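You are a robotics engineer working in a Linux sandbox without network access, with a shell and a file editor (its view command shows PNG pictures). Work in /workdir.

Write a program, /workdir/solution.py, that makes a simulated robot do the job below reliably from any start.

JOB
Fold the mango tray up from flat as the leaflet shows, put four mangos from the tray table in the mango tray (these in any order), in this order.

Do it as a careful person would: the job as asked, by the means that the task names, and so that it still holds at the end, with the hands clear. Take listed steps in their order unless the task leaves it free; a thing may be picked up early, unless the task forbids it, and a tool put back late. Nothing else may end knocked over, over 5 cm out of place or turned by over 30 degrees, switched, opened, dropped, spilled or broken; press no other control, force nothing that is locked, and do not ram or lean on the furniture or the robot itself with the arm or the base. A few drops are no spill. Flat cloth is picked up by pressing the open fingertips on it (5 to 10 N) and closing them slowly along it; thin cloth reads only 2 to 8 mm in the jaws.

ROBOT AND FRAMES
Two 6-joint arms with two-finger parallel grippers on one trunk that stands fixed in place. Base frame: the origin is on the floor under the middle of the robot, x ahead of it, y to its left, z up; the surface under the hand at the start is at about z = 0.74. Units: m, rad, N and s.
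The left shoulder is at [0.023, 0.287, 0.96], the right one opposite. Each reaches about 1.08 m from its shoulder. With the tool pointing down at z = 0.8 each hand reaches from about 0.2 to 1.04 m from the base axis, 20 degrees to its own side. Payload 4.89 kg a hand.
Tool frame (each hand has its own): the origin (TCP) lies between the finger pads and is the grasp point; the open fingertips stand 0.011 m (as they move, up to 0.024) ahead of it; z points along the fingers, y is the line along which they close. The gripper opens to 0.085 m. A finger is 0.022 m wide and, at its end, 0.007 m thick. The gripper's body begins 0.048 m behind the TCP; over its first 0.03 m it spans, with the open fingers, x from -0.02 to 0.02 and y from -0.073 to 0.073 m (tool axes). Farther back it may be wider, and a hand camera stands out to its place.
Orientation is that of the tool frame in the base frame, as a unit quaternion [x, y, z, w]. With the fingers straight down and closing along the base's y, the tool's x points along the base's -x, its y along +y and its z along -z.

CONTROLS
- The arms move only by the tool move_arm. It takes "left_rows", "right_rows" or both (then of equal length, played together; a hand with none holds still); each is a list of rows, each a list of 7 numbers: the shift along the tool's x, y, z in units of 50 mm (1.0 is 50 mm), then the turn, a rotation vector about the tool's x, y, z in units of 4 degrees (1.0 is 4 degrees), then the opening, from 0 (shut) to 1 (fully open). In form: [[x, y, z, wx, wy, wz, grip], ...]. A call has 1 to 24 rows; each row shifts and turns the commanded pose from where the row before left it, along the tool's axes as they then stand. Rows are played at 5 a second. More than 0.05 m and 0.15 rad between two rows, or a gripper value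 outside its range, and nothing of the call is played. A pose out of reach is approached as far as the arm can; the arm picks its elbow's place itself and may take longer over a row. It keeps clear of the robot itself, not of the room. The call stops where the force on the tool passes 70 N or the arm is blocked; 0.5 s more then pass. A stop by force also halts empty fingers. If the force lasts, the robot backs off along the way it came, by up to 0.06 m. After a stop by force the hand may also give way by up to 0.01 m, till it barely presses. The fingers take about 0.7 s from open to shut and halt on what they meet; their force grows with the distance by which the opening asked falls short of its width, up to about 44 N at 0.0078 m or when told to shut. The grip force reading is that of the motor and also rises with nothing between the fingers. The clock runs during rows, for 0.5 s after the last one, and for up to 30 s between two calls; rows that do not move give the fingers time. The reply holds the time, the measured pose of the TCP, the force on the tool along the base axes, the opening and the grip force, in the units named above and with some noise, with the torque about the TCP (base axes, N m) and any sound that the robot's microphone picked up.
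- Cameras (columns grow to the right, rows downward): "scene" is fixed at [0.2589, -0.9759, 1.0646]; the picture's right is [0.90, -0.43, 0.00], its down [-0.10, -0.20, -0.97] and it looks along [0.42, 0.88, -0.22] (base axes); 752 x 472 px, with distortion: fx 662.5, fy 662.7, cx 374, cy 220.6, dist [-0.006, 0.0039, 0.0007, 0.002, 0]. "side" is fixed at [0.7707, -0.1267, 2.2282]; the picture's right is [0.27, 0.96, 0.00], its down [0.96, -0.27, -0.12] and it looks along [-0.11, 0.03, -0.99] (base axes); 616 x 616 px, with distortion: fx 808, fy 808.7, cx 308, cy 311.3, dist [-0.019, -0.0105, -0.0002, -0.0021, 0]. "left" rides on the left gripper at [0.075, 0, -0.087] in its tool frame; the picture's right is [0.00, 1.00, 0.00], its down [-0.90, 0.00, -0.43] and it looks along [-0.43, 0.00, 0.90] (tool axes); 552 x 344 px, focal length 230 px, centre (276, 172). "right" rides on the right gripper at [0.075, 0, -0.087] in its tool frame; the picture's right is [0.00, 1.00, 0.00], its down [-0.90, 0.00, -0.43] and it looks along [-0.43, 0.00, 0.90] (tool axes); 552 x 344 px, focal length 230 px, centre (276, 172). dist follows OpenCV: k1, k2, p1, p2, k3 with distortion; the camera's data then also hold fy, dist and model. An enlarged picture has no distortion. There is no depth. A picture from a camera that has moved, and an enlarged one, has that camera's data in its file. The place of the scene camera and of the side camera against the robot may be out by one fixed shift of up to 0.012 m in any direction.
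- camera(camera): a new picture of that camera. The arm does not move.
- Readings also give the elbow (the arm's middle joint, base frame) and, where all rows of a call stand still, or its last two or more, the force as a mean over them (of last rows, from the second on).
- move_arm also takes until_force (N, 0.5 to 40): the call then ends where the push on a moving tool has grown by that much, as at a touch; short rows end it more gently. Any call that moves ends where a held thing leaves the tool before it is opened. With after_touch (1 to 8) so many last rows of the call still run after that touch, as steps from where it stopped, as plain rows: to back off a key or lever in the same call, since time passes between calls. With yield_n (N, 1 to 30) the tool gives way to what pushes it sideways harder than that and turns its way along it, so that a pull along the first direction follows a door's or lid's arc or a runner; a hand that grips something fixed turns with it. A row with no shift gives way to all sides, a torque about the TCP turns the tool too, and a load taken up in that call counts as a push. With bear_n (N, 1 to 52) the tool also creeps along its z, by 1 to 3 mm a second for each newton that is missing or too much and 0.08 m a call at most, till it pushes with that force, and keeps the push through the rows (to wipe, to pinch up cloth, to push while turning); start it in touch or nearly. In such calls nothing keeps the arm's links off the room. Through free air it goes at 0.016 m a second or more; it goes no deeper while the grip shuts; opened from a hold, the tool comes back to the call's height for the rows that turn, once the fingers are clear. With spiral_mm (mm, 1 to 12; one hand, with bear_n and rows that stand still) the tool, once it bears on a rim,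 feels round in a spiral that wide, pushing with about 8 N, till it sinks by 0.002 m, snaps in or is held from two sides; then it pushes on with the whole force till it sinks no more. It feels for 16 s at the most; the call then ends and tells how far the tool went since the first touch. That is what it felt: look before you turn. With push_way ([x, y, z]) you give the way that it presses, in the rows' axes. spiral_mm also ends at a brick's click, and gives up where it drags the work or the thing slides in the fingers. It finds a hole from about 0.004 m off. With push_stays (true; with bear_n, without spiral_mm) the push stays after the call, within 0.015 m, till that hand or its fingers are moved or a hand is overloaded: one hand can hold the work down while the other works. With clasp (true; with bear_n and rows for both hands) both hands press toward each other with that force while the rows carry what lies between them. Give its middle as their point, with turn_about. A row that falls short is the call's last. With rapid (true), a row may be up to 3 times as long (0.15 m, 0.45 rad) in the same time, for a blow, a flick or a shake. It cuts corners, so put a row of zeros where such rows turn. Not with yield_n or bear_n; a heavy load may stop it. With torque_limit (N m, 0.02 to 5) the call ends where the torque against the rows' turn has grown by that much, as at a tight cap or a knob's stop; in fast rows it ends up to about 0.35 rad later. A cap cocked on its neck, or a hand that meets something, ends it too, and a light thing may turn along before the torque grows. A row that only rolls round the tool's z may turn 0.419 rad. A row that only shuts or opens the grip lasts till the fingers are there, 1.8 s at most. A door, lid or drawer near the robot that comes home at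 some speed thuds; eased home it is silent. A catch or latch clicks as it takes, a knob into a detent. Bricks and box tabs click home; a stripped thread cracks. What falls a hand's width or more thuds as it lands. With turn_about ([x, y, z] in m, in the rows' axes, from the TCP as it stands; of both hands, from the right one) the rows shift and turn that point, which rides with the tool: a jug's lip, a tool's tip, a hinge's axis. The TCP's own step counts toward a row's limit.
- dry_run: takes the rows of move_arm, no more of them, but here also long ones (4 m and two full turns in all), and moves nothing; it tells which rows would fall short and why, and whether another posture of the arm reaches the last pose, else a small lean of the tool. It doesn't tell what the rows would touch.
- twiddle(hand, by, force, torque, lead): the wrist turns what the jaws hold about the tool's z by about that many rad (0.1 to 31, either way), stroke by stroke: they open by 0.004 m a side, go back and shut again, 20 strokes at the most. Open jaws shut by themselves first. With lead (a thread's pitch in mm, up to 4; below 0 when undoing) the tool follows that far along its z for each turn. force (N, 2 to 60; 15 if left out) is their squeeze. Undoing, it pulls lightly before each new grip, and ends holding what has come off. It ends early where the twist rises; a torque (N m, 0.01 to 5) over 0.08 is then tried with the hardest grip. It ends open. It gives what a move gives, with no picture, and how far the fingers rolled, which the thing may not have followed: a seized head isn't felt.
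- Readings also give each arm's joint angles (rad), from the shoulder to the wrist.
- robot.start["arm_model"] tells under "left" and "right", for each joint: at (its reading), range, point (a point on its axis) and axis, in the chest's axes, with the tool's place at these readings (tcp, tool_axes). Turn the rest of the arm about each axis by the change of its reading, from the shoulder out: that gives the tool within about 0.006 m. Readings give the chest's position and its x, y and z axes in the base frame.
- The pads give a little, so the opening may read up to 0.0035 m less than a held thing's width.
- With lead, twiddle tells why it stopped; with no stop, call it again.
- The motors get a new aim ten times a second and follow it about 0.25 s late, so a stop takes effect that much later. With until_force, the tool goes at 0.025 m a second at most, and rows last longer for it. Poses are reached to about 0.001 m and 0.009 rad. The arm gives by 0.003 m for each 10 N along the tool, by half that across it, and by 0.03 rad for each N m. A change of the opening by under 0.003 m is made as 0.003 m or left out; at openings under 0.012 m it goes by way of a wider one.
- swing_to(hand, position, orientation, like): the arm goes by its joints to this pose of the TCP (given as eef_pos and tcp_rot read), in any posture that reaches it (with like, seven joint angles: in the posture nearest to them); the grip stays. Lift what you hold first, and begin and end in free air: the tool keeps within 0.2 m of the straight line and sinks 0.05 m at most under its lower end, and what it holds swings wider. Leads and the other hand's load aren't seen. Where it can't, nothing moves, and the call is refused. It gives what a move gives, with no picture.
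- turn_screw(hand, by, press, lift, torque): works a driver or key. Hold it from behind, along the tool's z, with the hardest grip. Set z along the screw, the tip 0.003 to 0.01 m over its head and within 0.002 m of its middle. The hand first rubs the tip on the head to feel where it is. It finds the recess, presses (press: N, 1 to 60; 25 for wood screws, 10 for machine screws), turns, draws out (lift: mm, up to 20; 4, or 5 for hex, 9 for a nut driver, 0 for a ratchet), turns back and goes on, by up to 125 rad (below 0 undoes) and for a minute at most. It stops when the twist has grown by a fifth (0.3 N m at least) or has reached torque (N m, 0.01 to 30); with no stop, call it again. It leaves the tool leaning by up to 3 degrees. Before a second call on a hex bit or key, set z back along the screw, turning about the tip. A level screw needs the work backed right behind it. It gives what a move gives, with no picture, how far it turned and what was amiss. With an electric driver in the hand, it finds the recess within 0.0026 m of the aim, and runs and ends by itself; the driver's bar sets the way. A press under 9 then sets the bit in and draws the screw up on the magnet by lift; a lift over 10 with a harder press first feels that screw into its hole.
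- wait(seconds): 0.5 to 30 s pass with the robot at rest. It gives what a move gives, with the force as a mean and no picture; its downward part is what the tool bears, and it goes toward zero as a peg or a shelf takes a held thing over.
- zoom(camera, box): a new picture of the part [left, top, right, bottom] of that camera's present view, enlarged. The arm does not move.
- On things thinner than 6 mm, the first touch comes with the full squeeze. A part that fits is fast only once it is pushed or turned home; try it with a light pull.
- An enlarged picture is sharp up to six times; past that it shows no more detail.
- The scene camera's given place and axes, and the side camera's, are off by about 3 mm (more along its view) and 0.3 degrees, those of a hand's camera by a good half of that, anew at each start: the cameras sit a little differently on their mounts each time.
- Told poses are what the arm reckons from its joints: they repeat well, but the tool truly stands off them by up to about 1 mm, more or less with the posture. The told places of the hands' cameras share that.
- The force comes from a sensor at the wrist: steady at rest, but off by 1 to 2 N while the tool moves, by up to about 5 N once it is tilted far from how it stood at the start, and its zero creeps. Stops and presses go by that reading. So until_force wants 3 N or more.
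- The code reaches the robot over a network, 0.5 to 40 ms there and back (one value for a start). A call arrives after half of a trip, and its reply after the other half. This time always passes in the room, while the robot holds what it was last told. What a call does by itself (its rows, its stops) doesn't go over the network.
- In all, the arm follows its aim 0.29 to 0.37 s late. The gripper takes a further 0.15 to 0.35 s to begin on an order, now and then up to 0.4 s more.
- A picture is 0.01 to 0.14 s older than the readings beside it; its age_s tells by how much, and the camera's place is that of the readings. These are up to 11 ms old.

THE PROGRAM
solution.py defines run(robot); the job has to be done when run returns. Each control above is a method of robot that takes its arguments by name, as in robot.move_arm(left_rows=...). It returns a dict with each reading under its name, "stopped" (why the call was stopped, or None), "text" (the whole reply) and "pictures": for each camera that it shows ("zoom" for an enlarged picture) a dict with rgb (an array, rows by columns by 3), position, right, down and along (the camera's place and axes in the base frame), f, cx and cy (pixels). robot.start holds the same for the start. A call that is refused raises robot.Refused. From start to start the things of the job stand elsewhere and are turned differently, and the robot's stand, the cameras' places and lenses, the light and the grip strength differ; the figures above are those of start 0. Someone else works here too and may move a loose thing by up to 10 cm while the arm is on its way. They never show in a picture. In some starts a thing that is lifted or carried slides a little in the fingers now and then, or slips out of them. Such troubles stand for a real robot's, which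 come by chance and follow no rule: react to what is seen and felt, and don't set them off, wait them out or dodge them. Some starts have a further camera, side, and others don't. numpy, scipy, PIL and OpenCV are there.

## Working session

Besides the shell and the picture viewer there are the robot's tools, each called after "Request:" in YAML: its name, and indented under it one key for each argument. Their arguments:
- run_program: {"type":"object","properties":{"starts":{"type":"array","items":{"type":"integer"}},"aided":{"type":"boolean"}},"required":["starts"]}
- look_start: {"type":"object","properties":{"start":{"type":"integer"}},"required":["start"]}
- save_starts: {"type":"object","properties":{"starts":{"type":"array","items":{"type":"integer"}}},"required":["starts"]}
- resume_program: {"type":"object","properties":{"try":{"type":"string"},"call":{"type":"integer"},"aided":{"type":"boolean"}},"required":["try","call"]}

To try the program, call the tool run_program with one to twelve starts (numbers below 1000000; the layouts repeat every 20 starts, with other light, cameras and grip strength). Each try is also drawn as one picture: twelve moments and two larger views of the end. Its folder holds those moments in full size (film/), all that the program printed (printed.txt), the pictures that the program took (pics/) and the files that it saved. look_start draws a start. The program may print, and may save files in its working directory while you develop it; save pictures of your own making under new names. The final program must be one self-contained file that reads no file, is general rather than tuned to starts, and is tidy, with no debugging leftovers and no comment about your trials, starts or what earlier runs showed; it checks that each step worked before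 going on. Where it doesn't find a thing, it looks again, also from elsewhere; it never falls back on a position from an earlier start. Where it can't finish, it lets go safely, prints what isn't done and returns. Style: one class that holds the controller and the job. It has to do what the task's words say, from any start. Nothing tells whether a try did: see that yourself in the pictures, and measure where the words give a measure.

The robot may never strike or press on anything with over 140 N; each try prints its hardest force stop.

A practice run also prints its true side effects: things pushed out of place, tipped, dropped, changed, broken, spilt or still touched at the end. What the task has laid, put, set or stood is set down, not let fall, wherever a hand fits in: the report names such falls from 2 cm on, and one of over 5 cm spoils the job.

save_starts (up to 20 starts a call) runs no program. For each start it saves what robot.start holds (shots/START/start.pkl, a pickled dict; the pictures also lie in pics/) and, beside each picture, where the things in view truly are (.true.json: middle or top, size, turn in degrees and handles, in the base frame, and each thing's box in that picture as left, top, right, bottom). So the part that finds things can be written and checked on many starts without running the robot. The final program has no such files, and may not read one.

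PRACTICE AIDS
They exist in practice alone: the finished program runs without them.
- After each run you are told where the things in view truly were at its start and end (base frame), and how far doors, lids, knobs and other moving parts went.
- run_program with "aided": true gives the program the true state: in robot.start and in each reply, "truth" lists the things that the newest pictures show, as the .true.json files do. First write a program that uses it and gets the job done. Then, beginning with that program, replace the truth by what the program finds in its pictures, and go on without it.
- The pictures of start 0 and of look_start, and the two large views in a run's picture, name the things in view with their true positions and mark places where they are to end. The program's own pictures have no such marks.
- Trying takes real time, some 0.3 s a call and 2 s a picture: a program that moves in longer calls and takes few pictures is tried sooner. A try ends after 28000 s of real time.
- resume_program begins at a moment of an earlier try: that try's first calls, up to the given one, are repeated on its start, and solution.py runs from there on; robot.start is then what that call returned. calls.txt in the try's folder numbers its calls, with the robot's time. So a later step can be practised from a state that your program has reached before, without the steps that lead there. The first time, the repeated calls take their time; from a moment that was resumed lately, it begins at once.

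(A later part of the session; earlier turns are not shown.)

Request:
resume_program:
  try: "061_start123458"
  call: 70
  aided: true

```text
start 123458: the program ran to its end; ended at 148 s after 30 calls; force stops 0; side effects: shop tray is still touched; shop tray front is still touched; picture: runs/067_start123458/film.png
truly, at the start (base frame, m): mango tray middle [0.691, -0.127, 0.741], turned -95.0 degrees; mango middle [0.776, -0.417, 0.765], turned -10.0 degrees; mango tray inside top [0.695, -0.128, 0.743], turned -95.0 degrees; mango middle [0.792, 0.226, 0.765], turned -31.0 degrees; mango middle [0.589, 0.376, 0.765], turned -39.0 degrees; mango middle [0.566, -0.382, 0.765], turned 27.0 degrees; mango tray left inner wall middle [0.714, 0.13, 0.741], turned to 0.0 degrees (shut 90.0, open 0.0); mango tray left wall top middle [0.71, 0.093, 0.741], turned to 0.0 degrees (shut 90.0, open 0.0); mango tray left front ear middle [0.598, 0.061, 0.741], turned to 0.0 degrees (shut 90.0, open 0.0); mango tray left outer wall middle [0.707, 0.055, 0.741], turned to 0.0 degrees (shut 90.0, open 0.0); mango tray right inner wall middle [0.668, -0.385, 0.741], turned to 0.0 degrees (shut 90.0, open 0.0); mango tray right front ear middle [0.566, -0.297, 0.741], turned to 0.0 degrees (shut 90.0, open 0.0); mango tray right wall top middle [0.671, -0.347, 0.741], turned to 0.0 degrees (shut 90.0, open 0.0); mango tray left back ear middle [0.816, 0.042, 0.741], turned to 0.0 degrees (shut 90.0, open 0.0); mango tray right outer wall middle [0.675, -0.31, 0.741], turned to 0.0 degrees (shut 90.0, open 0.0); mango tray front wall middle [0.58, -0.118, 0.741], turned to 0.0 degrees (shut 90.0, open 0.0)
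truly, at the end (base frame, m): mango tray middle [0.692, -0.128, 0.741], turned -95.0 degrees; mango middle [0.553, -0.495, 0.765], turned 26.0 degrees; mango tray inside top [0.696, -0.128, 0.743], turned -95.0 degrees; mango middle [0.828, -0.423, 0.765], turned -11.0 degrees; mango middle [0.589, 0.376, 0.765], turned -39.0 degrees; mango middle [0.792, 0.226, 0.765], turned -31.0 degrees; mango tray front wall middle [0.581, -0.118, 0.741], turned to -0.0 degrees (shut 90.0, open 0.0); mango tray back wall middle [0.773, -0.135, 0.776], turned to 83.1 degrees (shut 90.0, open 0.0); mango tray left outer wall middle [0.709, 0.054, 0.741], turned to 0.0 degrees (shut 90.0, open 0.0); mango tray left back ear middle [0.809, 0.035, 0.772], turned to -36.2 degrees (shut 90.0, open 0.0); mango tray left front ear middle [0.599, 0.061, 0.742], turned to 0.1 degrees (shut 90.0, open 0.0); mango tray left wall top middle [0.712, 0.092, 0.742], turned to -0.0 degrees (shut 90.0, open 0.0); mango tray right front ear middle [0.566, -0.297, 0.742], turned to 0.1 degrees (shut 90.0, open 0.0); mango tray right back ear middle [0.777, -0.31, 0.772], turned to -36.2 degrees (shut 90.0, open 0.0); mango tray left inner wall middle [0.716, 0.129, 0.742], turned to -0.0 degrees (shut 90.0, open 0.0); mango tray right outer wall middle [0.675, -0.31, 0.742], turned to 0.0 degrees (shut 90.0, open 0.0)
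truly, parts that move: mango tray left inner wall turns from 90 (shut) to 0 (open) degrees: 0 at the start, 0 to 0 on the way, -0 at the end; mango tray left wall top turns from 90 (shut) to 0 (open) degrees: 0 at the start, 0 to 0 on the way, -0 at the end; mango tray left front ear turns from 90 (shut) to 0 (open) degrees: 0 at the start, 0 to 0.1 on the way, 0.1 at the end; mango tray left outer wall turns from 90 (shut) to 0 (open) degrees: 0 at the start, 0 to 0 on the way, 0 at the end; mango tray right inner wall turns from 90 (shut) to 0 (open) degrees: 0 at the start, 0 to 0 on the way, -0 at the end; mango tray right front ear turns from 90 (shut) to 0 (open) degrees: 0 at the start, 0 to 0.1 on the way, 0.1 at the end; mango tray right wall top turns from 90 (shut) to 0 (open) degrees: 0 at the start, 0 to 0 on the way, -0 at the end; mango tray left back ear turns from 90 (shut) to 0 (open) degrees: 0 at the start, -77.9 to 0 on the way, -36.2 at the end
cycles 14
```

```bash
cd /workdir; cp dev/job.py solution.py; for s in 555559 123458; do cat $(ls -d runs/06*_start$s | tail -1)/log.txt | cut -c1-200; done
```

```text
  #1 t48 move_ n4 L[154 -16  17] F[22  0 -1] g0.0/32 r[-34 -28   3] F[-10  -8  39] g0.0/34 
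  #2 t49 move_ n4 L[156 -16   1] F[22  1  2] g0.0/32 r[-34 -28   3] F[-10  -8  39] g0.0/33 
  #3 t50 move_ n4 L[154 -16  16] F[23  2  0] g0.0/32 r[-35 -28   4] F[-10  -8  38] g0.0/34 
  #4 t52 move_ n4 L[156 -16   0] F[20  1  3] g0.0/32 r[-35 -28   4] F[-10  -8  39] g0.0/34 
  #5 t53 move_ n4 L[154 -16  16] F[21  2 -1] g0.0/32 r[-35 -28   4] F[-10  -8  38] g0.0/34 
  #6 t55 move_ n4 L[156 -16   1] F[20  0  2] g0.0/32 r[-35 -28   4] F[-10  -8  39] g0.0/34 
  #7 t56 move_ n4 L[154 -15  16] F[21  2 -1] g0.0/32 r[-35 -28   4] F[-10  -8  38] g0.0/34 
  #8 t58 move_ n4 L[156 -15   1] F[20  1  2] g0.0/32 r[-35 -28   4] F[-10  -8  39] g0.0/35 
  #9 t59 move_ n4 L[154 -15  15] F[21  1 -1] g0.0/32 r[-35 -28   4] F[-11  -8  39] g0.0/34 
  #10 t60 move_ n4 L[156 -15   1] F[20  1  1] g0.0/32 r[-35 -28   4] F[-10  -8  39] g0.0/33 
  #11 t62 move_ n4 L[154 -15  16] F[21  2  0] g0.0/32 r[-35 -28   4] F[-10  -8  38] g0.0/34 
  #12 t63 move_ n4 L[156 -15   1] F[19  1  2] g0.0/32 r[-35 -27   4] F[-10  -8  39] g0.0/34 
  #13 t64 move_ n4 L[154 -15  15] F[21  2 -1] g0.0/32 r[-35 -27   4] F[-11  -7  38] g0.0/34 
  #14 t66 move_ n4 L[156 -15   1] F[19  1  2] g0.0/32 r[-35 -27   4] F[-10  -7  38] g0.0/34 
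  #15 t67 move_ n4 L[154 -15  16] F[21  2 -1] g0.0/32 r[-35 -27   4] F[-11  -7  38] g0.0/34 
  #16 t69 move_ n4 L[156 -15   1] F[21  2  1] g0.0/32 r[-35 -27   4] F[-11  -7  38] g0.0/34 
  #17 t70 move_ n4 L[154 -15  16] F[21  3 -1] g0.0/32 r[-35 -27   4] F[-11  -7  38] g0.0/34 
  #18 t72 move_ n4 L[155 -15   1] F[20  1  2] g0.0/32 r[-35 -27   3] F[-11  -7  38] g0.0/34 
  #19 t73 move_ n4 L[154 -15  16] F[21  2 -1] g0.0/32 r[-35 -27   3] F[-11  -7  39] g0.0/33 
  #20 t74 move_ n4 L[155 -15   1] F[19  1  2] g0.0/32 r[-35 -27   3] F[-11  -6  39] g0.0/34 
  #21 t76 move_ n4 L[154 -15  16] F[21  2 -1] g0.0/32 r[-35 -27   3] F[-11  -7  39] g0.0/33 
  #22 t77 move_ n4 L[155 -15   0] F[17  1  3] g0.0/32 r[-35 -27   3] F[-11  -7  39] g0.0/33 
  #23 t78 move_ n4 L[153 -15  16] F[21  3 -1] g0.0/32 r[-35 -27   3] F[-11  -7  38] g0.0/34 
  #24 t80 move_ n4 L[155 -15   1] F[20  1  3] g0.0/32 r[-35 -27   3] F[-11  -6  38] g0.0/34 
  #25 t81 move_ n4 L[153 -15  16] F[21  3 -1] g0.0/32 r[-35 -27   3] F[-11  -7  38] g0.0/34 
  #26 t83 move_ n4 L[155 -15   1] F[20  1  2] g0.0/32 r[-35 -27   3] F[-11  -6  39] g0.0/34 
  #27 t84 move_ n4 L[154 -15  16] F[20  2 -2] g0.0/32 r[-35 -27   3] F[-11  -6  38] g0.0/33 
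  #28 t85 move_ n4 L[155 -15   0] F[19  1  2] g0.0/32 r[-35 -27   3] F[-11  -6  38] g0.0/34 
  #29 t87 move_ n4 L[153 -15  16] F[21  3 -1] g0.0/32 r[-35 -27   3] F[-11  -6  38] g0.0/34 
  #30 t88 move_ n4 L[155 -15   1] F[17  1  3] g0.0/32 r[-35 -27   3] F[-11  -6  38] g0.0/34 
  #1 t107 move_ n4 l[33 25  4] F[ 8  2 35] g0.0/18 R[-155   15   15] F[-21   1  -2] g0.0/14 
  #2 t108 move_ n4 l[33 25  4] F[ 9  2 35] g0.0/18 R[-157   15    0] F[-21   0   2] g0.0/13 
  #3 t109 move_ n4 l[33 25  4] F[ 9  2 35] g0.0/18 R[-155   15   15] F[-21   1  -1] g0.0/13 
  #4 t111 move_ n4 l[33 25  4] F[ 9  2 35] g0.0/17 R[-157   15    0] F[-21   0   2] g0.0/13 
  #5 t112 move_ n4 l[33 25  4] F[ 9  2 35] g0.0/18 R[-155   15   15] F[-20  -1  -2] g0.0/13 
  #6 t114 move_ n4 l[33 25  4] F[ 9  2 35] g0.0/18 R[-157   15    0] F[-21   0   4] g0.0/13 
  #7 t115 move_ n4 l[33 25  4] F[ 9  2 35] g0.0/18 R[-155   15   15] F[-20  -1  -2] g0.0/13 
  #8 t116 move_ n4 l[33 25  4] F[10  1 35] g0.0/18 R[-157   15    0] F[-20   0   3] g0.0/12 
  #9 t118 move_ n4 l[33 25  4] F[10  1 35] g0.0/19 R[-155   15   15] F[-19  -1  -2] g0.0/13 
  #10 t119 move_ n4 l[33 25  4] F[10  1 35] g0.0/18 R[-157   15    0] F[-21  -1   4] g0.0/13 
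  #11 t121 move_ n4 l[33 24  4] F[10  1 35] g0.0/18 R[-155   15   15] F[-17   0  -2] g0.0/13 
  #12 t122 move_ n4 l[33 24  4] F[10  2 34] g0.0/18 R[-157   15    0] F[-20   0   3] g0.0/13 
  #13 t124 move_ n4 l[33 24  4] F[10  1 35] g0.0/18 R[-155   15   15] F[-19  -1  -2] g0.0/13 
  #14 t125 move_ n4 l[33 24  4] F[10  2 34] g0.0/18 R[-157   15    0] F[-20   0   3] g0.0/13 
  #15 t126 move_ n4 l[33 24  4] F[10  1 35] g0.0/18 R[-155   15   15] F[-18   1  -2] g0.0/13 
  #16 t128 move_ n4 l[34 25  4] F[11  2 35] g0.0/18 R[-157   15    0] F[-20   0   3] g0.0/13 
  #17 t129 move_ n4 l[34 25  4] F[10  1 34] g0.0/18 R[-154   15   15] F[-18   1  -2] g0.0/13 
  #18 t131 move_ n4 l[34 25  4] F[11  1 34] g0.0/18 R[-156   15    0] F[-20   0   3] g0.0/13 
  #19 t132 move_ n4 l[34 25  4] F[11  1 35] g0.0/18 R[-155   15   15] F[-18   0  -2] g0.0/13 
  #20 t133 move_ n4 l[34 25  4] F[11  1 34] g0.0/18 R[-156   15    0] F[-22  -1   4] g0.0/13 
  #21 t135 move_ n4 l[34 25  4] F[11  1 35] g0.0/18 R[-154   15   15] F[-18   1  -3] g0.0/13 
  #22 t136 move_ n4 l[34 25  4] F[11  1 34] g0.0/18 R[-156   15    0] F[-19  -2   5] g0.0/13 
  #23 t138 move_ n4 l[34 25  4] F[11  2 35] g0.0/17 R[-155   15   15] F[-18   0  -3] g0.0/13 
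  #24 t139 move_ n4 l[34 25  4] F[11  1 34] g0.0/19 R[-156   15    0] F[-19  -2   3] g0.0/14 
  #25 t140 move_ n4 l[34 25  4] F[11  1 35] g0.0/18 R[-154   15   15] F[-18   0  -2] g0.0/13 
  #26 t142 move_ n4 l[34 25  4] F[11  1 35] g0.0/18 R[-156   15    0] F[-19  -2   2] g0.0/13 
  #27 t143 move_ n4 l[34 25  4] F[11  2 34] g0.0/18 R[-154   15   15] F[-17   1  -2] g0.0/13 
  #28 t145 move_ n4 l[34 25  4] F[12  2 34] g0.0/17 R[-156   15    0] F[-19  -3   5] g0.0/14 
  #29 t146 move_ n4 l[34 25  4] F[11  1 34] g0.0/18 R[-154   15   15] F[-17   1  -2] g0.0/13 
  #30 t148 move_ n4 l[34 25  4] F[11  1 35] g0.0/18 R[-156   15    0] F[-17  -1   2] g0.0/13 
```

```bash
cd /workdir; cp dev/job.py solution.py; md5sum solution.py dev/job_v7.py
```

```text
5ea76c0048c2cac5962182aeb3f0e8f9  solution.py
5ea76c0048c2cac5962182aeb3f0e8f9  dev/job_v7.py
```

Request:
run_program:
  starts: [100001,200002,310004,420005,530007,640012,750014,860016,970009,980019,111118,222226]

```text
start 100001: the program ran to its end; ended at 441 s after 273 calls; force stops 0; side effects: none; picture: runs/068_start100001/film.png
truly, at the start (base frame, m): mango tray middle [0.58, 0.04, 0.741], turned 70.0 degrees; mango middle [0.69, -0.366, 0.765], turned 3.0 degrees; mango tray inside top [0.577, 0.042, 0.743], turned 70.0 degrees; mango middle [0.687, 0.398, 0.765], turned -21.0 degrees; mango middle [0.521, -0.361, 0.765], turned 14.0 degrees; mango middle [0.501, 0.413, 0.765], turned -44.0 degrees; mango tray right back ear middle [0.54, 0.247, 0.741], turned to 0.0 degrees (shut 90.0, open 0.0); mango tray right outer wall middle [0.644, 0.212, 0.741], turned to 0.0 degrees (shut 90.0, open 0.0); mango tray right wall top middle [0.657, 0.248, 0.741], turned to 0.0 degrees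 (shut 90.0, open 0.0); mango tray right inner wall middle [0.67, 0.282, 0.741], turned to 0.0 degrees (shut 90.0, open 0.0); mango tray back wall middle [0.476, 0.079, 0.741], turned to 0.0 degrees (shut 90.0, open 0.0); mango tray right front ear middle [0.746, 0.171, 0.741], turned to 0.0 degrees (shut 90.0, open 0.0); mango tray left outer wall middle [0.517, -0.131, 0.741], turned to 0.0 degrees (shut 90.0, open 0.0); mango tray left wall top middle [0.503, -0.167, 0.741], turned to 0.0 degrees (shut 90.0, open 0.0); mango tray left inner wall middle [0.49, -0.202, 0.741], turned to 0.0 degrees (shut 90.0, open 0.0); mango tray left front ear middle [0.621, -0.166, 0.741], turned to 0.0 degrees (shut 90.0, open 0.0)
truly, at the end (base frame, m): mango tray middle [0.578, 0.041, 0.741], turned 69.0 degrees; mango middle [0.612, 0.145, 0.768], turned -14.0 degrees; mango tray inside top [0.575, 0.042, 0.743], turned 69.0 degrees; mango middle [0.534, -0.06, 0.769], turned -21.0 degrees; mango middle [0.597, 0.089, 0.769], turned -23.0 degrees; mango middle [0.568, 0.013, 0.768], turned -19.0 degrees; mango tray left wall top middle [0.527, -0.095, 0.811], turned to 88.4 degrees (shut 90.0, open 0.0); mango tray right wall top middle [0.63, 0.177, 0.81], turned to 91.7 degrees (shut 90.0, open 0.0); mango tray left inner wall middle [0.529, -0.091, 0.777], turned to 91.0 degrees (shut 90.0, open 0.0); mango tray left outer wall middle [0.526, -0.098, 0.776], turned to 89.6 degrees (shut 90.0, open 0.0); mango tray left front ear middle [0.566, -0.11, 0.775], turned to 89.6 degrees (shut 90.0, open 0.0); mango tray right back ear middle [0.591, 0.191, 0.775], turned to 89.6 degrees (shut 90.0, open 0.0); mango tray left back ear middle [0.488, -0.08, 0.775], turned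 to 89.6 degrees (shut 90.0, open 0.0); mango tray right inner wall middle [0.629, 0.173, 0.776], turned to 88.1 degrees (shut 90.0, open 0.0); mango tray right outer wall middle [0.631, 0.18, 0.776], turned to 89.6 degrees (shut 90.0, open 0.0); mango tray back wall middle [0.507, 0.068, 0.776], turned to 89.3 degrees (shut 90.0, open 0.0)
truly, parts that move: mango tray right back ear turns from 90 (shut) to 0 (open) degrees: 0 at the start, -78.8 to 90.3 on the way, 89.6 at the end; mango tray right outer wall turns from 90 (shut) to 0 (open) degrees: 0 at the start, 0 to 90.4 on the way, 89.6 at the end; mango tray right wall top turns from 90 (shut) to 0 (open) degrees: 0 at the start, -0.3 to 93.6 on the way, 91.7 at the end; mango tray right inner wall turns from 90 (shut) to 0 (open) degrees: 0 at the start, 0 to 133.5 on the way, 88.1 at the end; mango tray back wall turns from 90 (shut) to 0 (open) degrees: 0 at the start, 0 to 162.1 on the way, 89.3 at the end; mango tray right front ear turns from 90 (shut) to 0 (open) degrees: 0 at the start, -78.8 to 90 on the way, 89.6 at the end; mango tray left outer wall turns from 90 (shut) to 0 (open) degrees: 0 at the start, -0.5 to 90.5 on the way, 89.6 at the end; mango tray left wall top turns from 90 (shut) to 0 (open) degrees: 0 at the start, -0.3 to 90.4 on the way, 88.4 at the end
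The tray is folded and holds four mangos.

start 200002: the program ran to its end; ended at 500 s after 316 calls; force stops 0; side effects: none; picture: runs/068_start200002/film.png
truly, at the start (base frame, m): mango tray middle [0.759, 0.056, 0.741], turned -83.0 degrees; mango middle [0.628, -0.215, 0.765], turned 2.0 degrees; mango tray inside top [0.763, 0.057, 0.743], turned -83.0 degrees; mango middle [0.654, 0.41, 0.765], turned -12.0 degrees; mango middle [0.91, -0.231, 0.765], turned -33.0 degrees; mango middle [0.836, 0.372, 0.765], turned 12.0 degrees; mango tray right front ear middle [0.673, -0.136, 0.741], turned to 0.0 degrees (shut 90.0, open 0.0); mango tray left front ear middle [0.627, 0.221, 0.741], turned to 0.0 degrees (shut 90.0, open 0.0); mango tray front wall middle [0.648, 0.042, 0.741], turned to 0.0 degrees (shut 90.0, open 0.0); mango tray right outer wall middle [0.782, -0.125, 0.741], turned to 0.0 degrees (shut 90.0, open 0.0); mango tray right wall top middle [0.787, -0.163, 0.741], turned to 0.0 degrees (shut 90.0, open 0.0); mango tray right inner wall middle [0.792, -0.2, 0.741], turned to 0.0 degrees (shut 90.0, open 0.0); mango tray left wall top middle [0.73, 0.275, 0.741], turned to 0.0 degrees (shut 90.0, open 0.0); mango tray left outer wall middle [0.735, 0.238, 0.741], turned to 0.0 degrees (shut 90.0, open 0.0); mango tray left inner wall middle [0.725, 0.312, 0.741], turned to 0.0 degrees (shut 90.0, open 0.0); mango tray right back ear middle [0.891, -0.108, 0.741], turned to 0.0 degrees (shut 90.0, open 0.0)
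truly, at the end (base frame, m): mango tray middle [0.765, 0.057, 0.741], turned -82.0 degrees; mango middle [0.757, 0.081, 0.768], turned 9.0 degrees; mango tray inside top [0.769, 0.058, 0.743], turned -82.0 degrees; mango middle [0.747, 0.164, 0.769], turned 11.0 degrees; mango middle [0.782, -0.052, 0.769], turned 10.0 degrees; mango middle [0.767, 0.007, 0.769], turned 8.0 degrees; mango tray left wall top middle [0.744, 0.201, 0.811], turned to 87.2 degrees (shut 90.0, open 0.0); mango tray right wall top middle [0.786, -0.087, 0.811], turned to 89.4 degrees (shut 90.0, open 0.0); mango tray left inner wall middle [0.744, 0.197, 0.777], turned to 92.2 degrees (shut 90.0, open 0.0); mango tray left outer wall middle [0.743, 0.204, 0.776], turned to 89.6 degrees (shut 90.0, open 0.0); mango tray right front ear middle [0.745, -0.093, 0.775], turned to 89.6 degrees (shut 90.0, open 0.0); mango tray left front ear middle [0.702, 0.194, 0.775], turned to 89.6 degrees (shut 90.0, open 0.0); mango tray right inner wall middle [0.785, -0.083, 0.777], turned to 90.0 degrees (shut 90.0, open 0.0); mango tray right outer wall middle [0.787, -0.09, 0.776], turned to 89.6 degrees (shut 90.0, open 0.0); mango tray left back ear middle [0.785, 0.207, 0.775], turned to 89.6 degrees (shut 90.0, open 0.0); mango tray right back ear middle [0.828, -0.08, 0.775], turned to 89.6 degrees (shut 90.0, open 0.0)
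truly, parts that move: mango tray right front ear turns from 90 (shut) to 0 (open) degrees: 0 at the start, -72 to 90.1 on the way, 89.6 at the end; mango tray left front ear turns from 90 (shut) to 0 (open) degrees: 0 at the start, -72 to 90.5 on the way, 89.6 at the end; mango tray front wall turns from 90 (shut) to 0 (open) degrees: 0 at the start, 0 to 160.9 on the way, 89.3 at the end; mango tray right outer wall turns from 90 (shut) to 0 (open) degrees: 0 at the start, -0.1 to 90.5 on the way, 89.6 at the end; mango tray right wall top turns from 90 (shut) to 0 (open) degrees: 0 at the start, -0.5 to 90.8 on the way, 89.4 at the end; mango tray right inner wall turns from 90 (shut) to 0 (open) degrees: 0 at the start, 0 to 139 on the way, 90 at the end; mango tray left wall top turns from 90 (shut) to 0 (open) degrees: 0 at the start, -0.4 to 88.8 on the way, 87.2 at the end; mango tray left outer wall turns from 90 (shut) to 0 (open) degrees: 0 at the start, 0 to 90.4 on the way, 89.6 at the end
The tray is folded and holds four mangos.

start 310004: the program ran to its end; ended at 460 s after 278 calls; force stops 0; side effects: none; picture: runs/068_start310004/film.png
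truly, at the start (base frame, m): mango tray middle [0.63, 0.074, 0.741], turned 113.0 degrees; mango middle [0.523, -0.344, 0.765], turned 33.0 degrees; mango tray inside top [0.627, 0.073, 0.743], turned 113.0 degrees; mango middle [0.688, -0.3, 0.765], turned -35.0 degrees; mango middle [0.735, 0.329, 0.765], turned -11.0 degrees; mango middle [0.521, 0.442, 0.765], turned -5.0 degrees; mango tray right front ear middle [0.661, 0.283, 0.741], turned to 0.0 degrees (shut 90.0, open 0.0); mango tray right outer wall middle [0.559, 0.243, 0.741], turned to 0.0 degrees (shut 90.0, open 0.0); mango tray right wall top middle [0.544, 0.278, 0.741], turned to 0.0 degrees (shut 90.0, open 0.0); mango tray right inner wall middle [0.53, 0.312, 0.741], turned to 0.0 degrees (shut 90.0, open 0.0); mango tray left back ear middle [0.599, -0.134, 0.741], turned to 0.0 degrees (shut 90.0, open 0.0); mango tray front wall middle [0.733, 0.118, 0.741], turned to 0.0 degrees (shut 90.0, open 0.0); mango tray right back ear middle [0.459, 0.197, 0.741], turned to 0.0 degrees (shut 90.0, open 0.0); mango tray left outer wall middle [0.702, -0.094, 0.741], turned to 0.0 degrees (shut 90.0, open 0.0); mango tray back wall middle [0.528, 0.031, 0.741], turned to 0.0 degrees (shut 90.0, open 0.0); mango tray left wall top middle [0.716, -0.129, 0.741], turned to 0.0 degrees (shut 90.0, open 0.0)
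truly, at the end (base frame, m): mango tray middle [0.635, 0.075, 0.741], turned 113.0 degrees; mango middle [0.588, 0.173, 0.768], turned 31.0 degrees; mango tray inside top [0.631, 0.073, 0.743], turned 113.0 degrees; mango middle [0.676, -0.027, 0.769], turned 24.0 degrees; mango middle [0.616, 0.123, 0.769], turned 23.0 degrees; mango middle [0.642, 0.044, 0.768], turned 25.0 degrees; mango tray right wall top middle [0.578, 0.208, 0.811], turned to 88.7 degrees (shut 90.0, open 0.0); mango tray left wall top middle [0.692, -0.059, 0.811], turned to 87.6 degrees (shut 90.0, open 0.0); mango tray right inner wall middle [0.579, 0.205, 0.777], turned to 90.9 degrees (shut 90.0, open 0.0); mango tray right outer wall middle [0.576, 0.211, 0.776], turned to 89.6 degrees (shut 90.0, open 0.0); mango tray right front ear middle [0.616, 0.225, 0.775], turned to 89.6 degrees (shut 90.0, open 0.0); mango tray left back ear middle [0.653, -0.075, 0.775], turned to 89.6 degrees (shut 90.0, open 0.0); mango tray right back ear middle [0.539, 0.192, 0.775], turned to 89.6 degrees (shut 90.0, open 0.0); mango tray left inner wall middle [0.69, -0.055, 0.777], turned to 91.8 degrees (shut 90.0, open 0.0); mango tray left outer wall middle [0.693, -0.062, 0.776], turned to 89.6 degrees (shut 90.0, open 0.0); mango tray back wall middle [0.564, 0.045, 0.776], turned to 89.3 degrees (shut 90.0, open 0.0)
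truly, parts that move: mango tray right front ear turns from 90 (shut) to 0 (open) degrees: 0 at the start, -78.8 to 90 on the way, 89.6 at the end; mango tray right outer wall turns from 90 (shut) to 0 (open) degrees: 0 at the start, 0 to 90.4 on the way, 89.6 at the end; mango tray right wall top turns from 90 (shut) to 0 (open) degrees: 0 at the start, -0.5 to 90.4 on the way, 88.7 at the end; mango tray right inner wall turns from 90 (shut) to 0 (open) degrees: 0 at the start, 0 to 132.4 on the way, 90.9 at the end; mango tray left back ear turns from 90 (shut) to 0 (open) degrees: 0 at the start, -78.8 to 90 on the way, 89.6 at the end; mango tray front wall turns from 90 (shut) to 0 (open) degrees: 0 at the start, 0 to 161.8 on the way, 89.3 at the end; mango tray right back ear turns from 90 (shut) to 0 (open) degrees: 0 at the start, -78.8 to 90 on the way, 89.6 at the end; mango tray left outer wall turns from 90 (shut) to 0 (open) degrees: 0 at the start, -0.3 to 90.4 on the way, 89.6 at the end
The tray is folded and holds four mangos.

start 420005: the program ran to its end; ended at 472 s after 290 calls; force stops 1, the hardest at 70 N; side effects: none; picture: runs/068_start420005/film.png
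truly, at the start (base frame, m): mango tray middle [0.706, 0.069, 0.741], turned -64.0 degrees; mango middle [0.78, -0.311, 0.765], turned 25.0 degrees; mango tray inside top [0.709, 0.071, 0.743], turned -64.0 degrees; mango middle [0.573, -0.32, 0.765], turned -14.0 degrees; mango middle [0.559, 0.42, 0.765], turned -28.0 degrees; mango middle [0.772, 0.482, 0.765], turned -15.0 degrees; mango tray right front ear middle [0.685, -0.14, 0.741], turned to 0.0 degrees (shut 90.0, open 0.0); mango tray left inner wall middle [0.594, 0.302, 0.741], turned to 0.0 degrees (shut 90.0, open 0.0); mango tray left wall top middle [0.61, 0.268, 0.741], turned to 0.0 degrees (shut 90.0, open 0.0); mango tray right inner wall middle [0.818, -0.163, 0.741], turned to 0.0 degrees (shut 90.0, open 0.0); mango tray left outer wall middle [0.626, 0.234, 0.741], turned to 0.0 degrees (shut 90.0, open 0.0); mango tray right wall top middle [0.802, -0.129, 0.741], turned to 0.0 degrees (shut 90.0, open 0.0); mango tray left front ear middle [0.529, 0.184, 0.741], turned to 0.0 degrees (shut 90.0, open 0.0); mango tray right outer wall middle [0.785, -0.095, 0.741], turned to 0.0 degrees (shut 90.0, open 0.0); mango tray left back ear middle [0.726, 0.279, 0.741], turned to 0.0 degrees (shut 90.0, open 0.0); mango tray front wall middle [0.606, 0.021, 0.741], turned to 0.0 degrees (shut 90.0, open 0.0)
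truly, at the end (base frame, m): mango tray middle [0.719, 0.06, 0.741], turned -65.0 degrees; mango middle [0.764, -0.04, 0.769], turned 25.0 degrees; mango tray inside top [0.722, 0.062, 0.743], turned -65.0 degrees; mango middle [0.669, 0.156, 0.769], turned 29.0 degrees; mango middle [0.735, 0.013, 0.769], turned 24.0 degrees; mango middle [0.708, 0.082, 0.768], turned 25.0 degrees; mango tray left wall top middle [0.656, 0.191, 0.811], turned to 87.6 degrees (shut 90.0, open 0.0); mango tray right wall top middle [0.781, -0.071, 0.81], turned to 91.1 degrees (shut 90.0, open 0.0); mango tray left inner wall middle [0.658, 0.188, 0.777], turned to 91.8 degrees (shut 90.0, open 0.0); mango tray left outer wall middle [0.655, 0.194, 0.776], turned to 89.6 degrees (shut 90.0, open 0.0); mango tray left back ear middle [0.694, 0.209, 0.775], turned to 89.6 degrees (shut 90.0, open 0.0); mango tray right front ear middle [0.743, -0.089, 0.775], turned to 89.6 degrees (shut 90.0, open 0.0); mango tray left front ear middle [0.619, 0.173, 0.775], turned to 89.6 degrees (shut 90.0, open 0.0); mango tray right inner wall middle [0.779, -0.068, 0.776], turned to 88.3 degrees (shut 90.0, open 0.0); mango tray front wall middle [0.649, 0.027, 0.776], turned to 89.3 degrees (shut 90.0, open 0.0); mango tray right outer wall middle [0.783, -0.074, 0.776], turned to 89.6 degrees (shut 90.0, open 0.0)
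truly, parts that move: mango tray right front ear turns from 90 (shut) to 0 (open) degrees: 0 at the start, -78.8 to 90 on the way, 89.6 at the end; mango tray left inner wall turns from 90 (shut) to 0 (open) degrees: 0 at the start, 0 to 133.2 on the way, 91.8 at the end; mango tray left wall top turns from 90 (shut) to 0 (open) degrees: 0 at the start, -0.4 to 90.1 on the way, 87.6 at the end; mango tray right inner wall turns from 90 (shut) to 0 (open) degrees: 0 at the start, 0 to 137.8 on the way, 88.3 at the end; mango tray left outer wall turns from 90 (shut) to 0 (open) degrees: 0 at the start, 0 to 90.4 on the way, 89.6 at the end; mango tray right wall top turns from 90 (shut) to 0 (open) degrees: 0 at the start, -0.4 to 92.5 on the way, 91.1 at the end; mango tray left front ear turns from 90 (shut) to 0 (open) degrees: 0 at the start, -78.8 to 90 on the way, 89.6 at the end; mango tray right outer wall turns from 90 (shut) to 0 (open) degrees: 0 at the start, -0.3 to 90.4 on the way, 89.6 at the end
Folding the back wall: stopped in row 1 (right hand): the force on the tool passed its limit at 70 N (the readings are from after the stop); the commanded pose is now the measured one.
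The tray is folded and holds four mangos.

start 530007: the program ran to its end; ended at 462 s after 282 calls; force stops 1, the hardest at 70 N; side effects: none; picture: runs/068_start530007/film.png
truly, at the start (base frame, m): mango tray middle [0.618, -0.008, 0.741], turned -69.0 degrees; mango middle [0.525, 0.337, 0.765], turned -3.0 degrees; mango tray inside top [0.622, -0.006, 0.743], turned -69.0 degrees; mango middle [0.721, -0.381, 0.765], turned 11.0 degrees; mango middle [0.539, -0.357, 0.765], turned 19.0 degrees; mango middle [0.808, 0.328, 0.765], turned -32.0 degrees; mango tray left back ear middle [0.655, 0.2, 0.741], turned to 0.0 degrees (shut 90.0, open 0.0); mango tray right front ear middle [0.582, -0.215, 0.741], turned to 0.0 degrees (shut 90.0, open 0.0); mango tray right wall top middle [0.699, -0.213, 0.741], turned to 0.0 degrees (shut 90.0, open 0.0); mango tray right outer wall middle [0.685, -0.178, 0.741], turned to 0.0 degrees (shut 90.0, open 0.0); mango tray right inner wall middle [0.712, -0.248, 0.741], turned to 0.0 degrees (shut 90.0, open 0.0); mango tray left outer wall middle [0.552, 0.163, 0.741], turned to 0.0 degrees (shut 90.0, open 0.0); mango tray left wall top middle [0.538, 0.198, 0.741], turned to 0.0 degrees (shut 90.0, open 0.0); mango tray left inner wall middle [0.525, 0.233, 0.741], turned to 0.0 degrees (shut 90.0, open 0.0); mango tray back wall middle [0.722, 0.033, 0.741], turned to 0.0 degrees (shut 90.0, open 0.0); mango tray right back ear middle [0.786, -0.135, 0.741], turned to 0.0 degrees (shut 90.0, open 0.0)
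truly, at the end (base frame, m): mango tray middle [0.62, -0.013, 0.741], turned -69.0 degrees; mango middle [0.653, -0.118, 0.769], turned 19.0 degrees; mango tray inside top [0.624, -0.012, 0.743], turned -69.0 degrees; mango middle [0.58, 0.088, 0.768], turned 28.0 degrees; mango middle [0.601, 0.034, 0.769], turned 21.0 degrees; mango middle [0.631, -0.044, 0.768], turned 22.0 degrees; mango tray left wall top middle [0.567, 0.122, 0.81], turned to 92.9 degrees (shut 90.0, open 0.0); mango tray right wall top middle [0.673, -0.148, 0.811], turned to 88.3 degrees (shut 90.0, open 0.0); mango tray left inner wall middle [0.569, 0.118, 0.776], turned to 86.5 degrees (shut 90.0, open 0.0); mango tray left outer wall middle [0.566, 0.125, 0.776], turned to 89.6 degrees (shut 90.0, open 0.0); mango tray left back ear middle [0.606, 0.137, 0.775], turned to 89.6 degrees (shut 90.0, open 0.0); mango tray left front ear middle [0.528, 0.106, 0.775], turned to 89.6 degrees (shut 90.0, open 0.0); mango tray right front ear middle [0.634, -0.164, 0.775], turned to 89.6 degrees (shut 90.0, open 0.0); mango tray right inner wall middle [0.672, -0.145, 0.777], turned to 91.1 degrees (shut 90.0, open 0.0); mango tray right outer wall middle [0.675, -0.152, 0.776], turned to 89.6 degrees (shut 90.0, open 0.0); mango tray front wall middle [0.549, -0.041, 0.776], turned to 89.3 degrees (shut 90.0, open 0.0)
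truly, parts that move: mango tray left back ear turns from 90 (shut) to 0 (open) degrees: 0 at the start, -78.8 to 90 on the way, 89.6 at the end; mango tray right front ear turns from 90 (shut) to 0 (open) degrees: 0 at the start, -78.8 to 90.1 on the way, 89.6 at the end; mango tray right wall top turns from 90 (shut) to 0 (open) degrees: 0 at the start, -0.4 to 90.8 on the way, 88.3 at the end; mango tray right outer wall turns from 90 (shut) to 0 (open) degrees: 0 at the start, -0.6 to 90.4 on the way, 89.6 at the end; mango tray right inner wall turns from 90 (shut) to 0 (open) degrees: 0 at the start, -0.1 to 138.2 on the way, 91.1 at the end; mango tray left outer wall turns from 90 (shut) to 0 (open) degrees: 0 at the start, 0 to 90.4 on the way, 89.6 at the end; mango tray left wall top turns from 90 (shut) to 0 (open) degrees: 0 at the start, -0.3 to 94.5 on the way, 92.9 at the end; mango tray left inner wall turns from 90 (shut) to 0 (open) degrees: 0 at the start, -0.1 to 131.5 on the way, 86.5 at the end
Folding the left end wall: stopped in row 9 (right hand): the force on the tool passed its limit at 70 N (the readings are from after the stop); the commanded pose is now the measured one.
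The tray is folded and holds four mangos.

start 640012: the program ran to its end; ended at 441 s after 276 calls; force stops 0; side effects: none; picture: runs/068_start640012/film.png
truly, at the start (base frame, m): mango tray middle [0.698, 0.149, 0.741], turned -80.0 degrees; mango middle [0.8, 0.519, 0.765], turned -15.0 degrees; mango tray inside top [0.702, 0.15, 0.743], turned -80.0 degrees; mango middle [0.588, 0.483, 0.765], turned -7.0 degrees; mango middle [0.865, -0.222, 0.765], turned -7.0 degrees; mango middle [0.646, -0.316, 0.765], turned 19.0 degrees; mango tray right front ear middle [0.623, -0.047, 0.741], turned to 0.0 degrees (shut 90.0, open 0.0); mango tray left front ear middle [0.558, 0.307, 0.741], turned to 0.0 degrees (shut 90.0, open 0.0); mango tray left outer wall middle [0.666, 0.329, 0.741], turned to 0.0 degrees (shut 90.0, open 0.0); mango tray left wall top middle [0.659, 0.367, 0.741], turned to 0.0 degrees (shut 90.0, open 0.0); mango tray right wall top middle [0.738, -0.068, 0.741], turned to 0.0 degrees (shut 90.0, open 0.0); mango tray right outer wall middle [0.731, -0.031, 0.741], turned to 0.0 degrees (shut 90.0, open 0.0); mango tray right inner wall middle [0.745, -0.105, 0.741], turned to 0.0 degrees (shut 90.0, open 0.0); mango tray left inner wall middle [0.652, 0.403, 0.741], turned to 0.0 degrees (shut 90.0, open 0.0); mango tray front wall middle [0.589, 0.129, 0.741], turned to 0.0 degrees (shut 90.0, open 0.0); mango tray left back ear middle [0.774, 0.346, 0.741], turned to 0.0 degrees (shut 90.0, open 0.0)
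truly, at the end (base frame, m): mango tray middle [0.707, 0.151, 0.741], turned -79.0 degrees; mango middle [0.698, 0.2, 0.769], turned 11.0 degrees; mango tray inside top [0.711, 0.151, 0.743], turned -79.0 degrees; mango middle [0.684, 0.256, 0.769], turned 20.0 degrees; mango middle [0.726, 0.042, 0.769], turned 11.0 degrees; mango middle [0.707, 0.117, 0.768], turned 12.0 degrees; mango tray left wall top middle [0.681, 0.293, 0.81], turned to 90.6 degrees (shut 90.0, open 0.0); mango tray right wall top middle [0.734, 0.008, 0.811], turned to 85.7 degrees (shut 90.0, open 0.0); mango tray left inner wall middle [0.681, 0.29, 0.776], turned to 88.9 degrees (shut 90.0, open 0.0); mango tray left outer wall middle [0.68, 0.297, 0.776], turned to 89.6 degrees (shut 90.0, open 0.0); mango tray right front ear middle [0.693, 0.0, 0.775], turned to 89.6 degrees (shut 90.0, open 0.0); mango tray left front ear middle [0.639, 0.285, 0.775], turned to 89.6 degrees (shut 90.0, open 0.0); mango tray right inner wall middle [0.733, 0.012, 0.777], turned to 93.7 degrees (shut 90.0, open 0.0); mango tray left back ear middle [0.722, 0.301, 0.775], turned to 89.6 degrees (shut 90.0, open 0.0); mango tray right outer wall middle [0.735, 0.005, 0.776], turned to 89.6 degrees (shut 90.0, open 0.0); mango tray right back ear middle [0.775, 0.016, 0.775], turned to 89.6 degrees (shut 90.0, open 0.0)
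truly, parts that move: mango tray right front ear turns from 90 (shut) to 0 (open) degrees: 0 at the start, -73.9 to 90 on the way, 89.6 at the end; mango tray left front ear turns from 90 (shut) to 0 (open) degrees: 0 at the start, -73.9 to 90.7 on the way, 89.6 at the end; mango tray left outer wall turns from 90 (shut) to 0 (open) degrees: 0 at the start, 0 to 90.4 on the way, 89.6 at the end; mango tray left wall top turns from 90 (shut) to 0 (open) degrees: 0 at the start, -0.4 to 92 on the way, 90.6 at the end; mango tray right wall top turns from 90 (shut) to 0 (open) degrees: 0 at the start, -0.5 to 87.9 on the way, 85.7 at the end; mango tray right outer wall turns from 90 (shut) to 0 (open) degrees: 0 at the start, -0.4 to 90.5 on the way, 89.6 at the end; mango tray right inner wall turns from 90 (shut) to 0 (open) degrees: 0 at the start, 0 to 138.7 on the way, 93.7 at the end; mango tray left inner wall turns from 90 (shut) to 0 (open) degrees: 0 at the start, 0 to 121.2 on the way, 88.9 at the end
The tray is folded and holds four mangos.

start 750014: the program ran to its end; ended at 509 s after 307 calls; force stops 1, the hardest at 70 N; side effects: none; picture: runs/068_start750014/film.png
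truly, at the start (base frame, m): mango tray middle [0.6, 0.027, 0.741], turned -84.0 degrees; mango middle [0.454, 0.426, 0.765], turned 23.0 degrees; mango tray inside top [0.604, 0.028, 0.743], turned -84.0 degrees; mango middle [0.601, -0.351, 0.765], turned 23.0 degrees; mango middle [0.447, -0.307, 0.765], turned -4.0 degrees; mango middle [0.697, 0.3, 0.765], turned -10.0 degrees; mango tray left inner wall middle [0.574, 0.284, 0.741], turned to 0.0 degrees (shut 90.0, open 0.0); mango tray left wall top middle [0.578, 0.247, 0.741], turned to 0.0 degrees (shut 90.0, open 0.0); mango tray left outer wall middle [0.581, 0.209, 0.741], turned to 0.0 degrees (shut 90.0, open 0.0); mango tray left front ear middle [0.473, 0.195, 0.741], turned to 0.0 degrees (shut 90.0, open 0.0); mango tray right inner wall middle [0.625, -0.23, 0.741], turned to 0.0 degrees (shut 90.0, open 0.0); mango tray left back ear middle [0.691, 0.217, 0.741], turned to 0.0 degrees (shut 90.0, open 0.0); mango tray right wall top middle [0.622, -0.192, 0.741], turned to 0.0 degrees (shut 90.0, open 0.0); mango tray right back ear middle [0.727, -0.141, 0.741], turned to 0.0 degrees (shut 90.0, open 0.0); mango tray right outer wall middle [0.618, -0.155, 0.741], turned to 0.0 degrees (shut 90.0, open 0.0); mango tray front wall middle [0.489, 0.016, 0.741], turned to 0.0 degrees (shut 90.0, open 0.0)
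truly, at the end (base frame, m): mango tray middle [0.602, 0.028, 0.741], turned -83.0 degrees; mango middle [0.584, 0.136, 0.769], turned 10.0 degrees; mango tray inside top [0.606, 0.029, 0.743], turned -83.0 degrees; mango middle [0.607, -0.023, 0.768], turned 7.0 degrees; mango middle [0.611, -0.082, 0.769], turned 7.0 degrees; mango middle [0.595, 0.054, 0.768], turned 8.0 degrees; mango tray left wall top middle [0.584, 0.172, 0.811], turned to 88.8 degrees (shut 90.0, open 0.0); mango tray right wall top middle [0.62, -0.116, 0.811], turned to 89.9 degrees (shut 90.0, open 0.0); mango tray left inner wall middle [0.584, 0.169, 0.777], turned to 90.6 degrees (shut 90.0, open 0.0); mango tray left outer wall middle [0.583, 0.176, 0.776], turned to 89.6 degrees (shut 90.0, open 0.0); mango tray right front ear middle [0.578, -0.121, 0.775], turned to 89.6 degrees (shut 90.0, open 0.0); mango tray left front ear middle [0.542, 0.167, 0.775], turned to 89.6 degrees (shut 90.0, open 0.0); mango tray right inner wall middle [0.619, -0.112, 0.776], turned to 89.5 degrees (shut 90.0, open 0.0); mango tray right outer wall middle [0.62, -0.119, 0.776], turned to 89.6 degrees (shut 90.0, open 0.0); mango tray left back ear middle [0.625, 0.178, 0.775], turned to 89.6 degrees (shut 90.0, open 0.0); mango tray right back ear middle [0.661, -0.11, 0.775], turned to 89.6 degrees (shut 90.0, open 0.0)
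truly, parts that move: mango tray left inner wall turns from 90 (shut) to 0 (open) degrees: 0 at the start, 0 to 125.6 on the way, 90.6 at the end; mango tray left wall top turns from 90 (shut) to 0 (open) degrees: 0 at the start, -0.3 to 90.4 on the way, 88.8 at the end; mango tray left outer wall turns from 90 (shut) to 0 (open) degrees: 0 at the start, 0 to 90.4 on the way, 89.6 at the end; mango tray left front ear turns from 90 (shut) to 0 (open) degrees: 0 at the start, -74.3 to 90 on the way, 89.6 at the end; mango tray right inner wall turns from 90 (shut) to 0 (open) degrees: 0 at the start, 0 to 136.3 on the way, 89.5 at the end; mango tray left back ear turns from 90 (shut) to 0 (open) degrees: 0 at the start, -78.5 to 90.1 on the way, 89.6 at the end; mango tray right wall top turns from 90 (shut) to 0 (open) degrees: 0 at the start, -0.4 to 91.1 on the way, 89.9 at the end; mango tray right back ear turns from 90 (shut) to 0 (open) degrees: 0 at the start, -78.5 to 90 on the way, 89.6 at the end
Folding the left ears: stopped in row 6 (right hand): the force on the tool passed its limit at 70 N (the readings are from after the stop); the commanded pose is now the measured one.
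The tray is folded and holds four mangos.

start 860016: the program ran to its end; ended at 441 s after 268 calls; force stops 0; side effects: none; picture: runs/068_start860016/film.png
truly, at the start (base frame, m): mango tray middle [0.587, -0.048, 0.741], turned -85.0 degrees; mango middle [0.525, 0.259, 0.765], turned -5.0 degrees; mango tray inside top [0.591, -0.048, 0.743], turned -85.0 degrees; mango middle [0.729, -0.432, 0.765], turned -42.0 degrees; mango middle [0.751, 0.351, 0.765], turned 21.0 degrees; mango middle [0.522, -0.429, 0.765], turned -21.0 degrees; mango tray right inner wall middle [0.61, -0.305, 0.741], turned to 0.0 degrees (shut 90.0, open 0.0); mango tray left back ear middle [0.681, 0.14, 0.741], turned to 0.0 degrees (shut 90.0, open 0.0); mango tray right wall top middle [0.607, -0.268, 0.741], turned to 0.0 degrees (shut 90.0, open 0.0); mango tray left wall top middle [0.568, 0.172, 0.741], turned to 0.0 degrees (shut 90.0, open 0.0); mango tray left inner wall middle [0.565, 0.209, 0.741], turned to 0.0 degrees (shut 90.0, open 0.0); mango tray left outer wall middle [0.572, 0.134, 0.741], turned to 0.0 degrees (shut 90.0, open 0.0); mango tray right outer wall middle [0.603, -0.231, 0.741], turned to 0.0 degrees (shut 90.0, open 0.0); mango tray right back ear middle [0.712, -0.218, 0.741], turned to 0.0 degrees (shut 90.0, open 0.0); mango tray right front ear middle [0.494, -0.237, 0.741], turned to 0.0 degrees (shut 90.0, open 0.0); mango tray left front ear middle [0.463, 0.122, 0.741], turned to 0.0 degrees (shut 90.0, open 0.0)
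truly, at the end (base frame, m): mango tray middle [0.591, -0.047, 0.741], turned -85.0 degrees; mango middle [0.579, 0.061, 0.769], turned 9.0 degrees; mango tray inside top [0.595, -0.046, 0.743], turned -85.0 degrees; mango middle [0.596, -0.156, 0.769], turned 5.0 degrees; mango middle [0.594, -0.096, 0.769], turned 4.0 degrees; mango middle [0.585, -0.018, 0.768], turned 4.0 degrees; mango tray left wall top middle [0.578, 0.098, 0.811], turned to 89.3 degrees (shut 90.0, open 0.0); mango tray right wall top middle [0.603, -0.191, 0.81], turned to 90.5 degrees (shut 90.0, open 0.0); mango tray left inner wall middle [0.578, 0.094, 0.777], turned to 90.1 degrees (shut 90.0, open 0.0); mango tray right front ear middle [0.562, -0.195, 0.775], turned to 89.6 degrees (shut 90.0, open 0.0); mango tray left front ear middle [0.536, 0.094, 0.775], turned to 89.6 degrees (shut 90.0, open 0.0); mango tray left outer wall middle [0.578, 0.101, 0.776], turned to 89.6 degrees (shut 90.0, open 0.0); mango tray right inner wall middle [0.603, -0.188, 0.776], turned to 88.9 degrees (shut 90.0, open 0.0); mango tray right outer wall middle [0.604, -0.195, 0.776], turned to 89.6 degrees (shut 90.0, open 0.0); mango tray left back ear middle [0.62, 0.101, 0.775], turned to 89.6 degrees (shut 90.0, open 0.0); mango tray right back ear middle [0.645, -0.188, 0.775], turned to 89.6 degrees (shut 90.0, open 0.0)
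truly, parts that move: mango tray right inner wall turns from 90 (shut) to 0 (open) degrees: 0 at the start, 0 to 138.2 on the way, 88.9 at the end; mango tray left back ear turns from 90 (shut) to 0 (open) degrees: 0 at the start, -78.5 to 90 on the way, 89.6 at the end; mango tray right wall top turns from 90 (shut) to 0 (open) degrees: 0 at the start, -0.3 to 91.7 on the way, 90.5 at the end; mango tray left wall top turns from 90 (shut) to 0 (open) degrees: 0 at the start, -0.3 to 91.4 on the way, 89.3 at the end; mango tray left inner wall turns from 90 (shut) to 0 (open) degrees: 0 at the start, 0 to 125 on the way, 90.1 at the end; mango tray left outer wall turns from 90 (shut) to 0 (open) degrees: 0 at the start, 0 to 90.4 on the way, 89.6 at the end; mango tray right outer wall turns from 90 (shut) to 0 (open) degrees: 0 at the start, -0.5 to 90.4 on the way, 89.6 at the end; mango tray right back ear turns from 90 (shut) to 0 (open) degrees: 0 at the start, -78.5 to 90.1 on the way, 89.6 at the end
The tray is folded and holds four mangos.

start 970009: the program ran to its end; ended at 430 s after 260 calls; force stops 0; side effects: none; picture: runs/068_start970009/film.png
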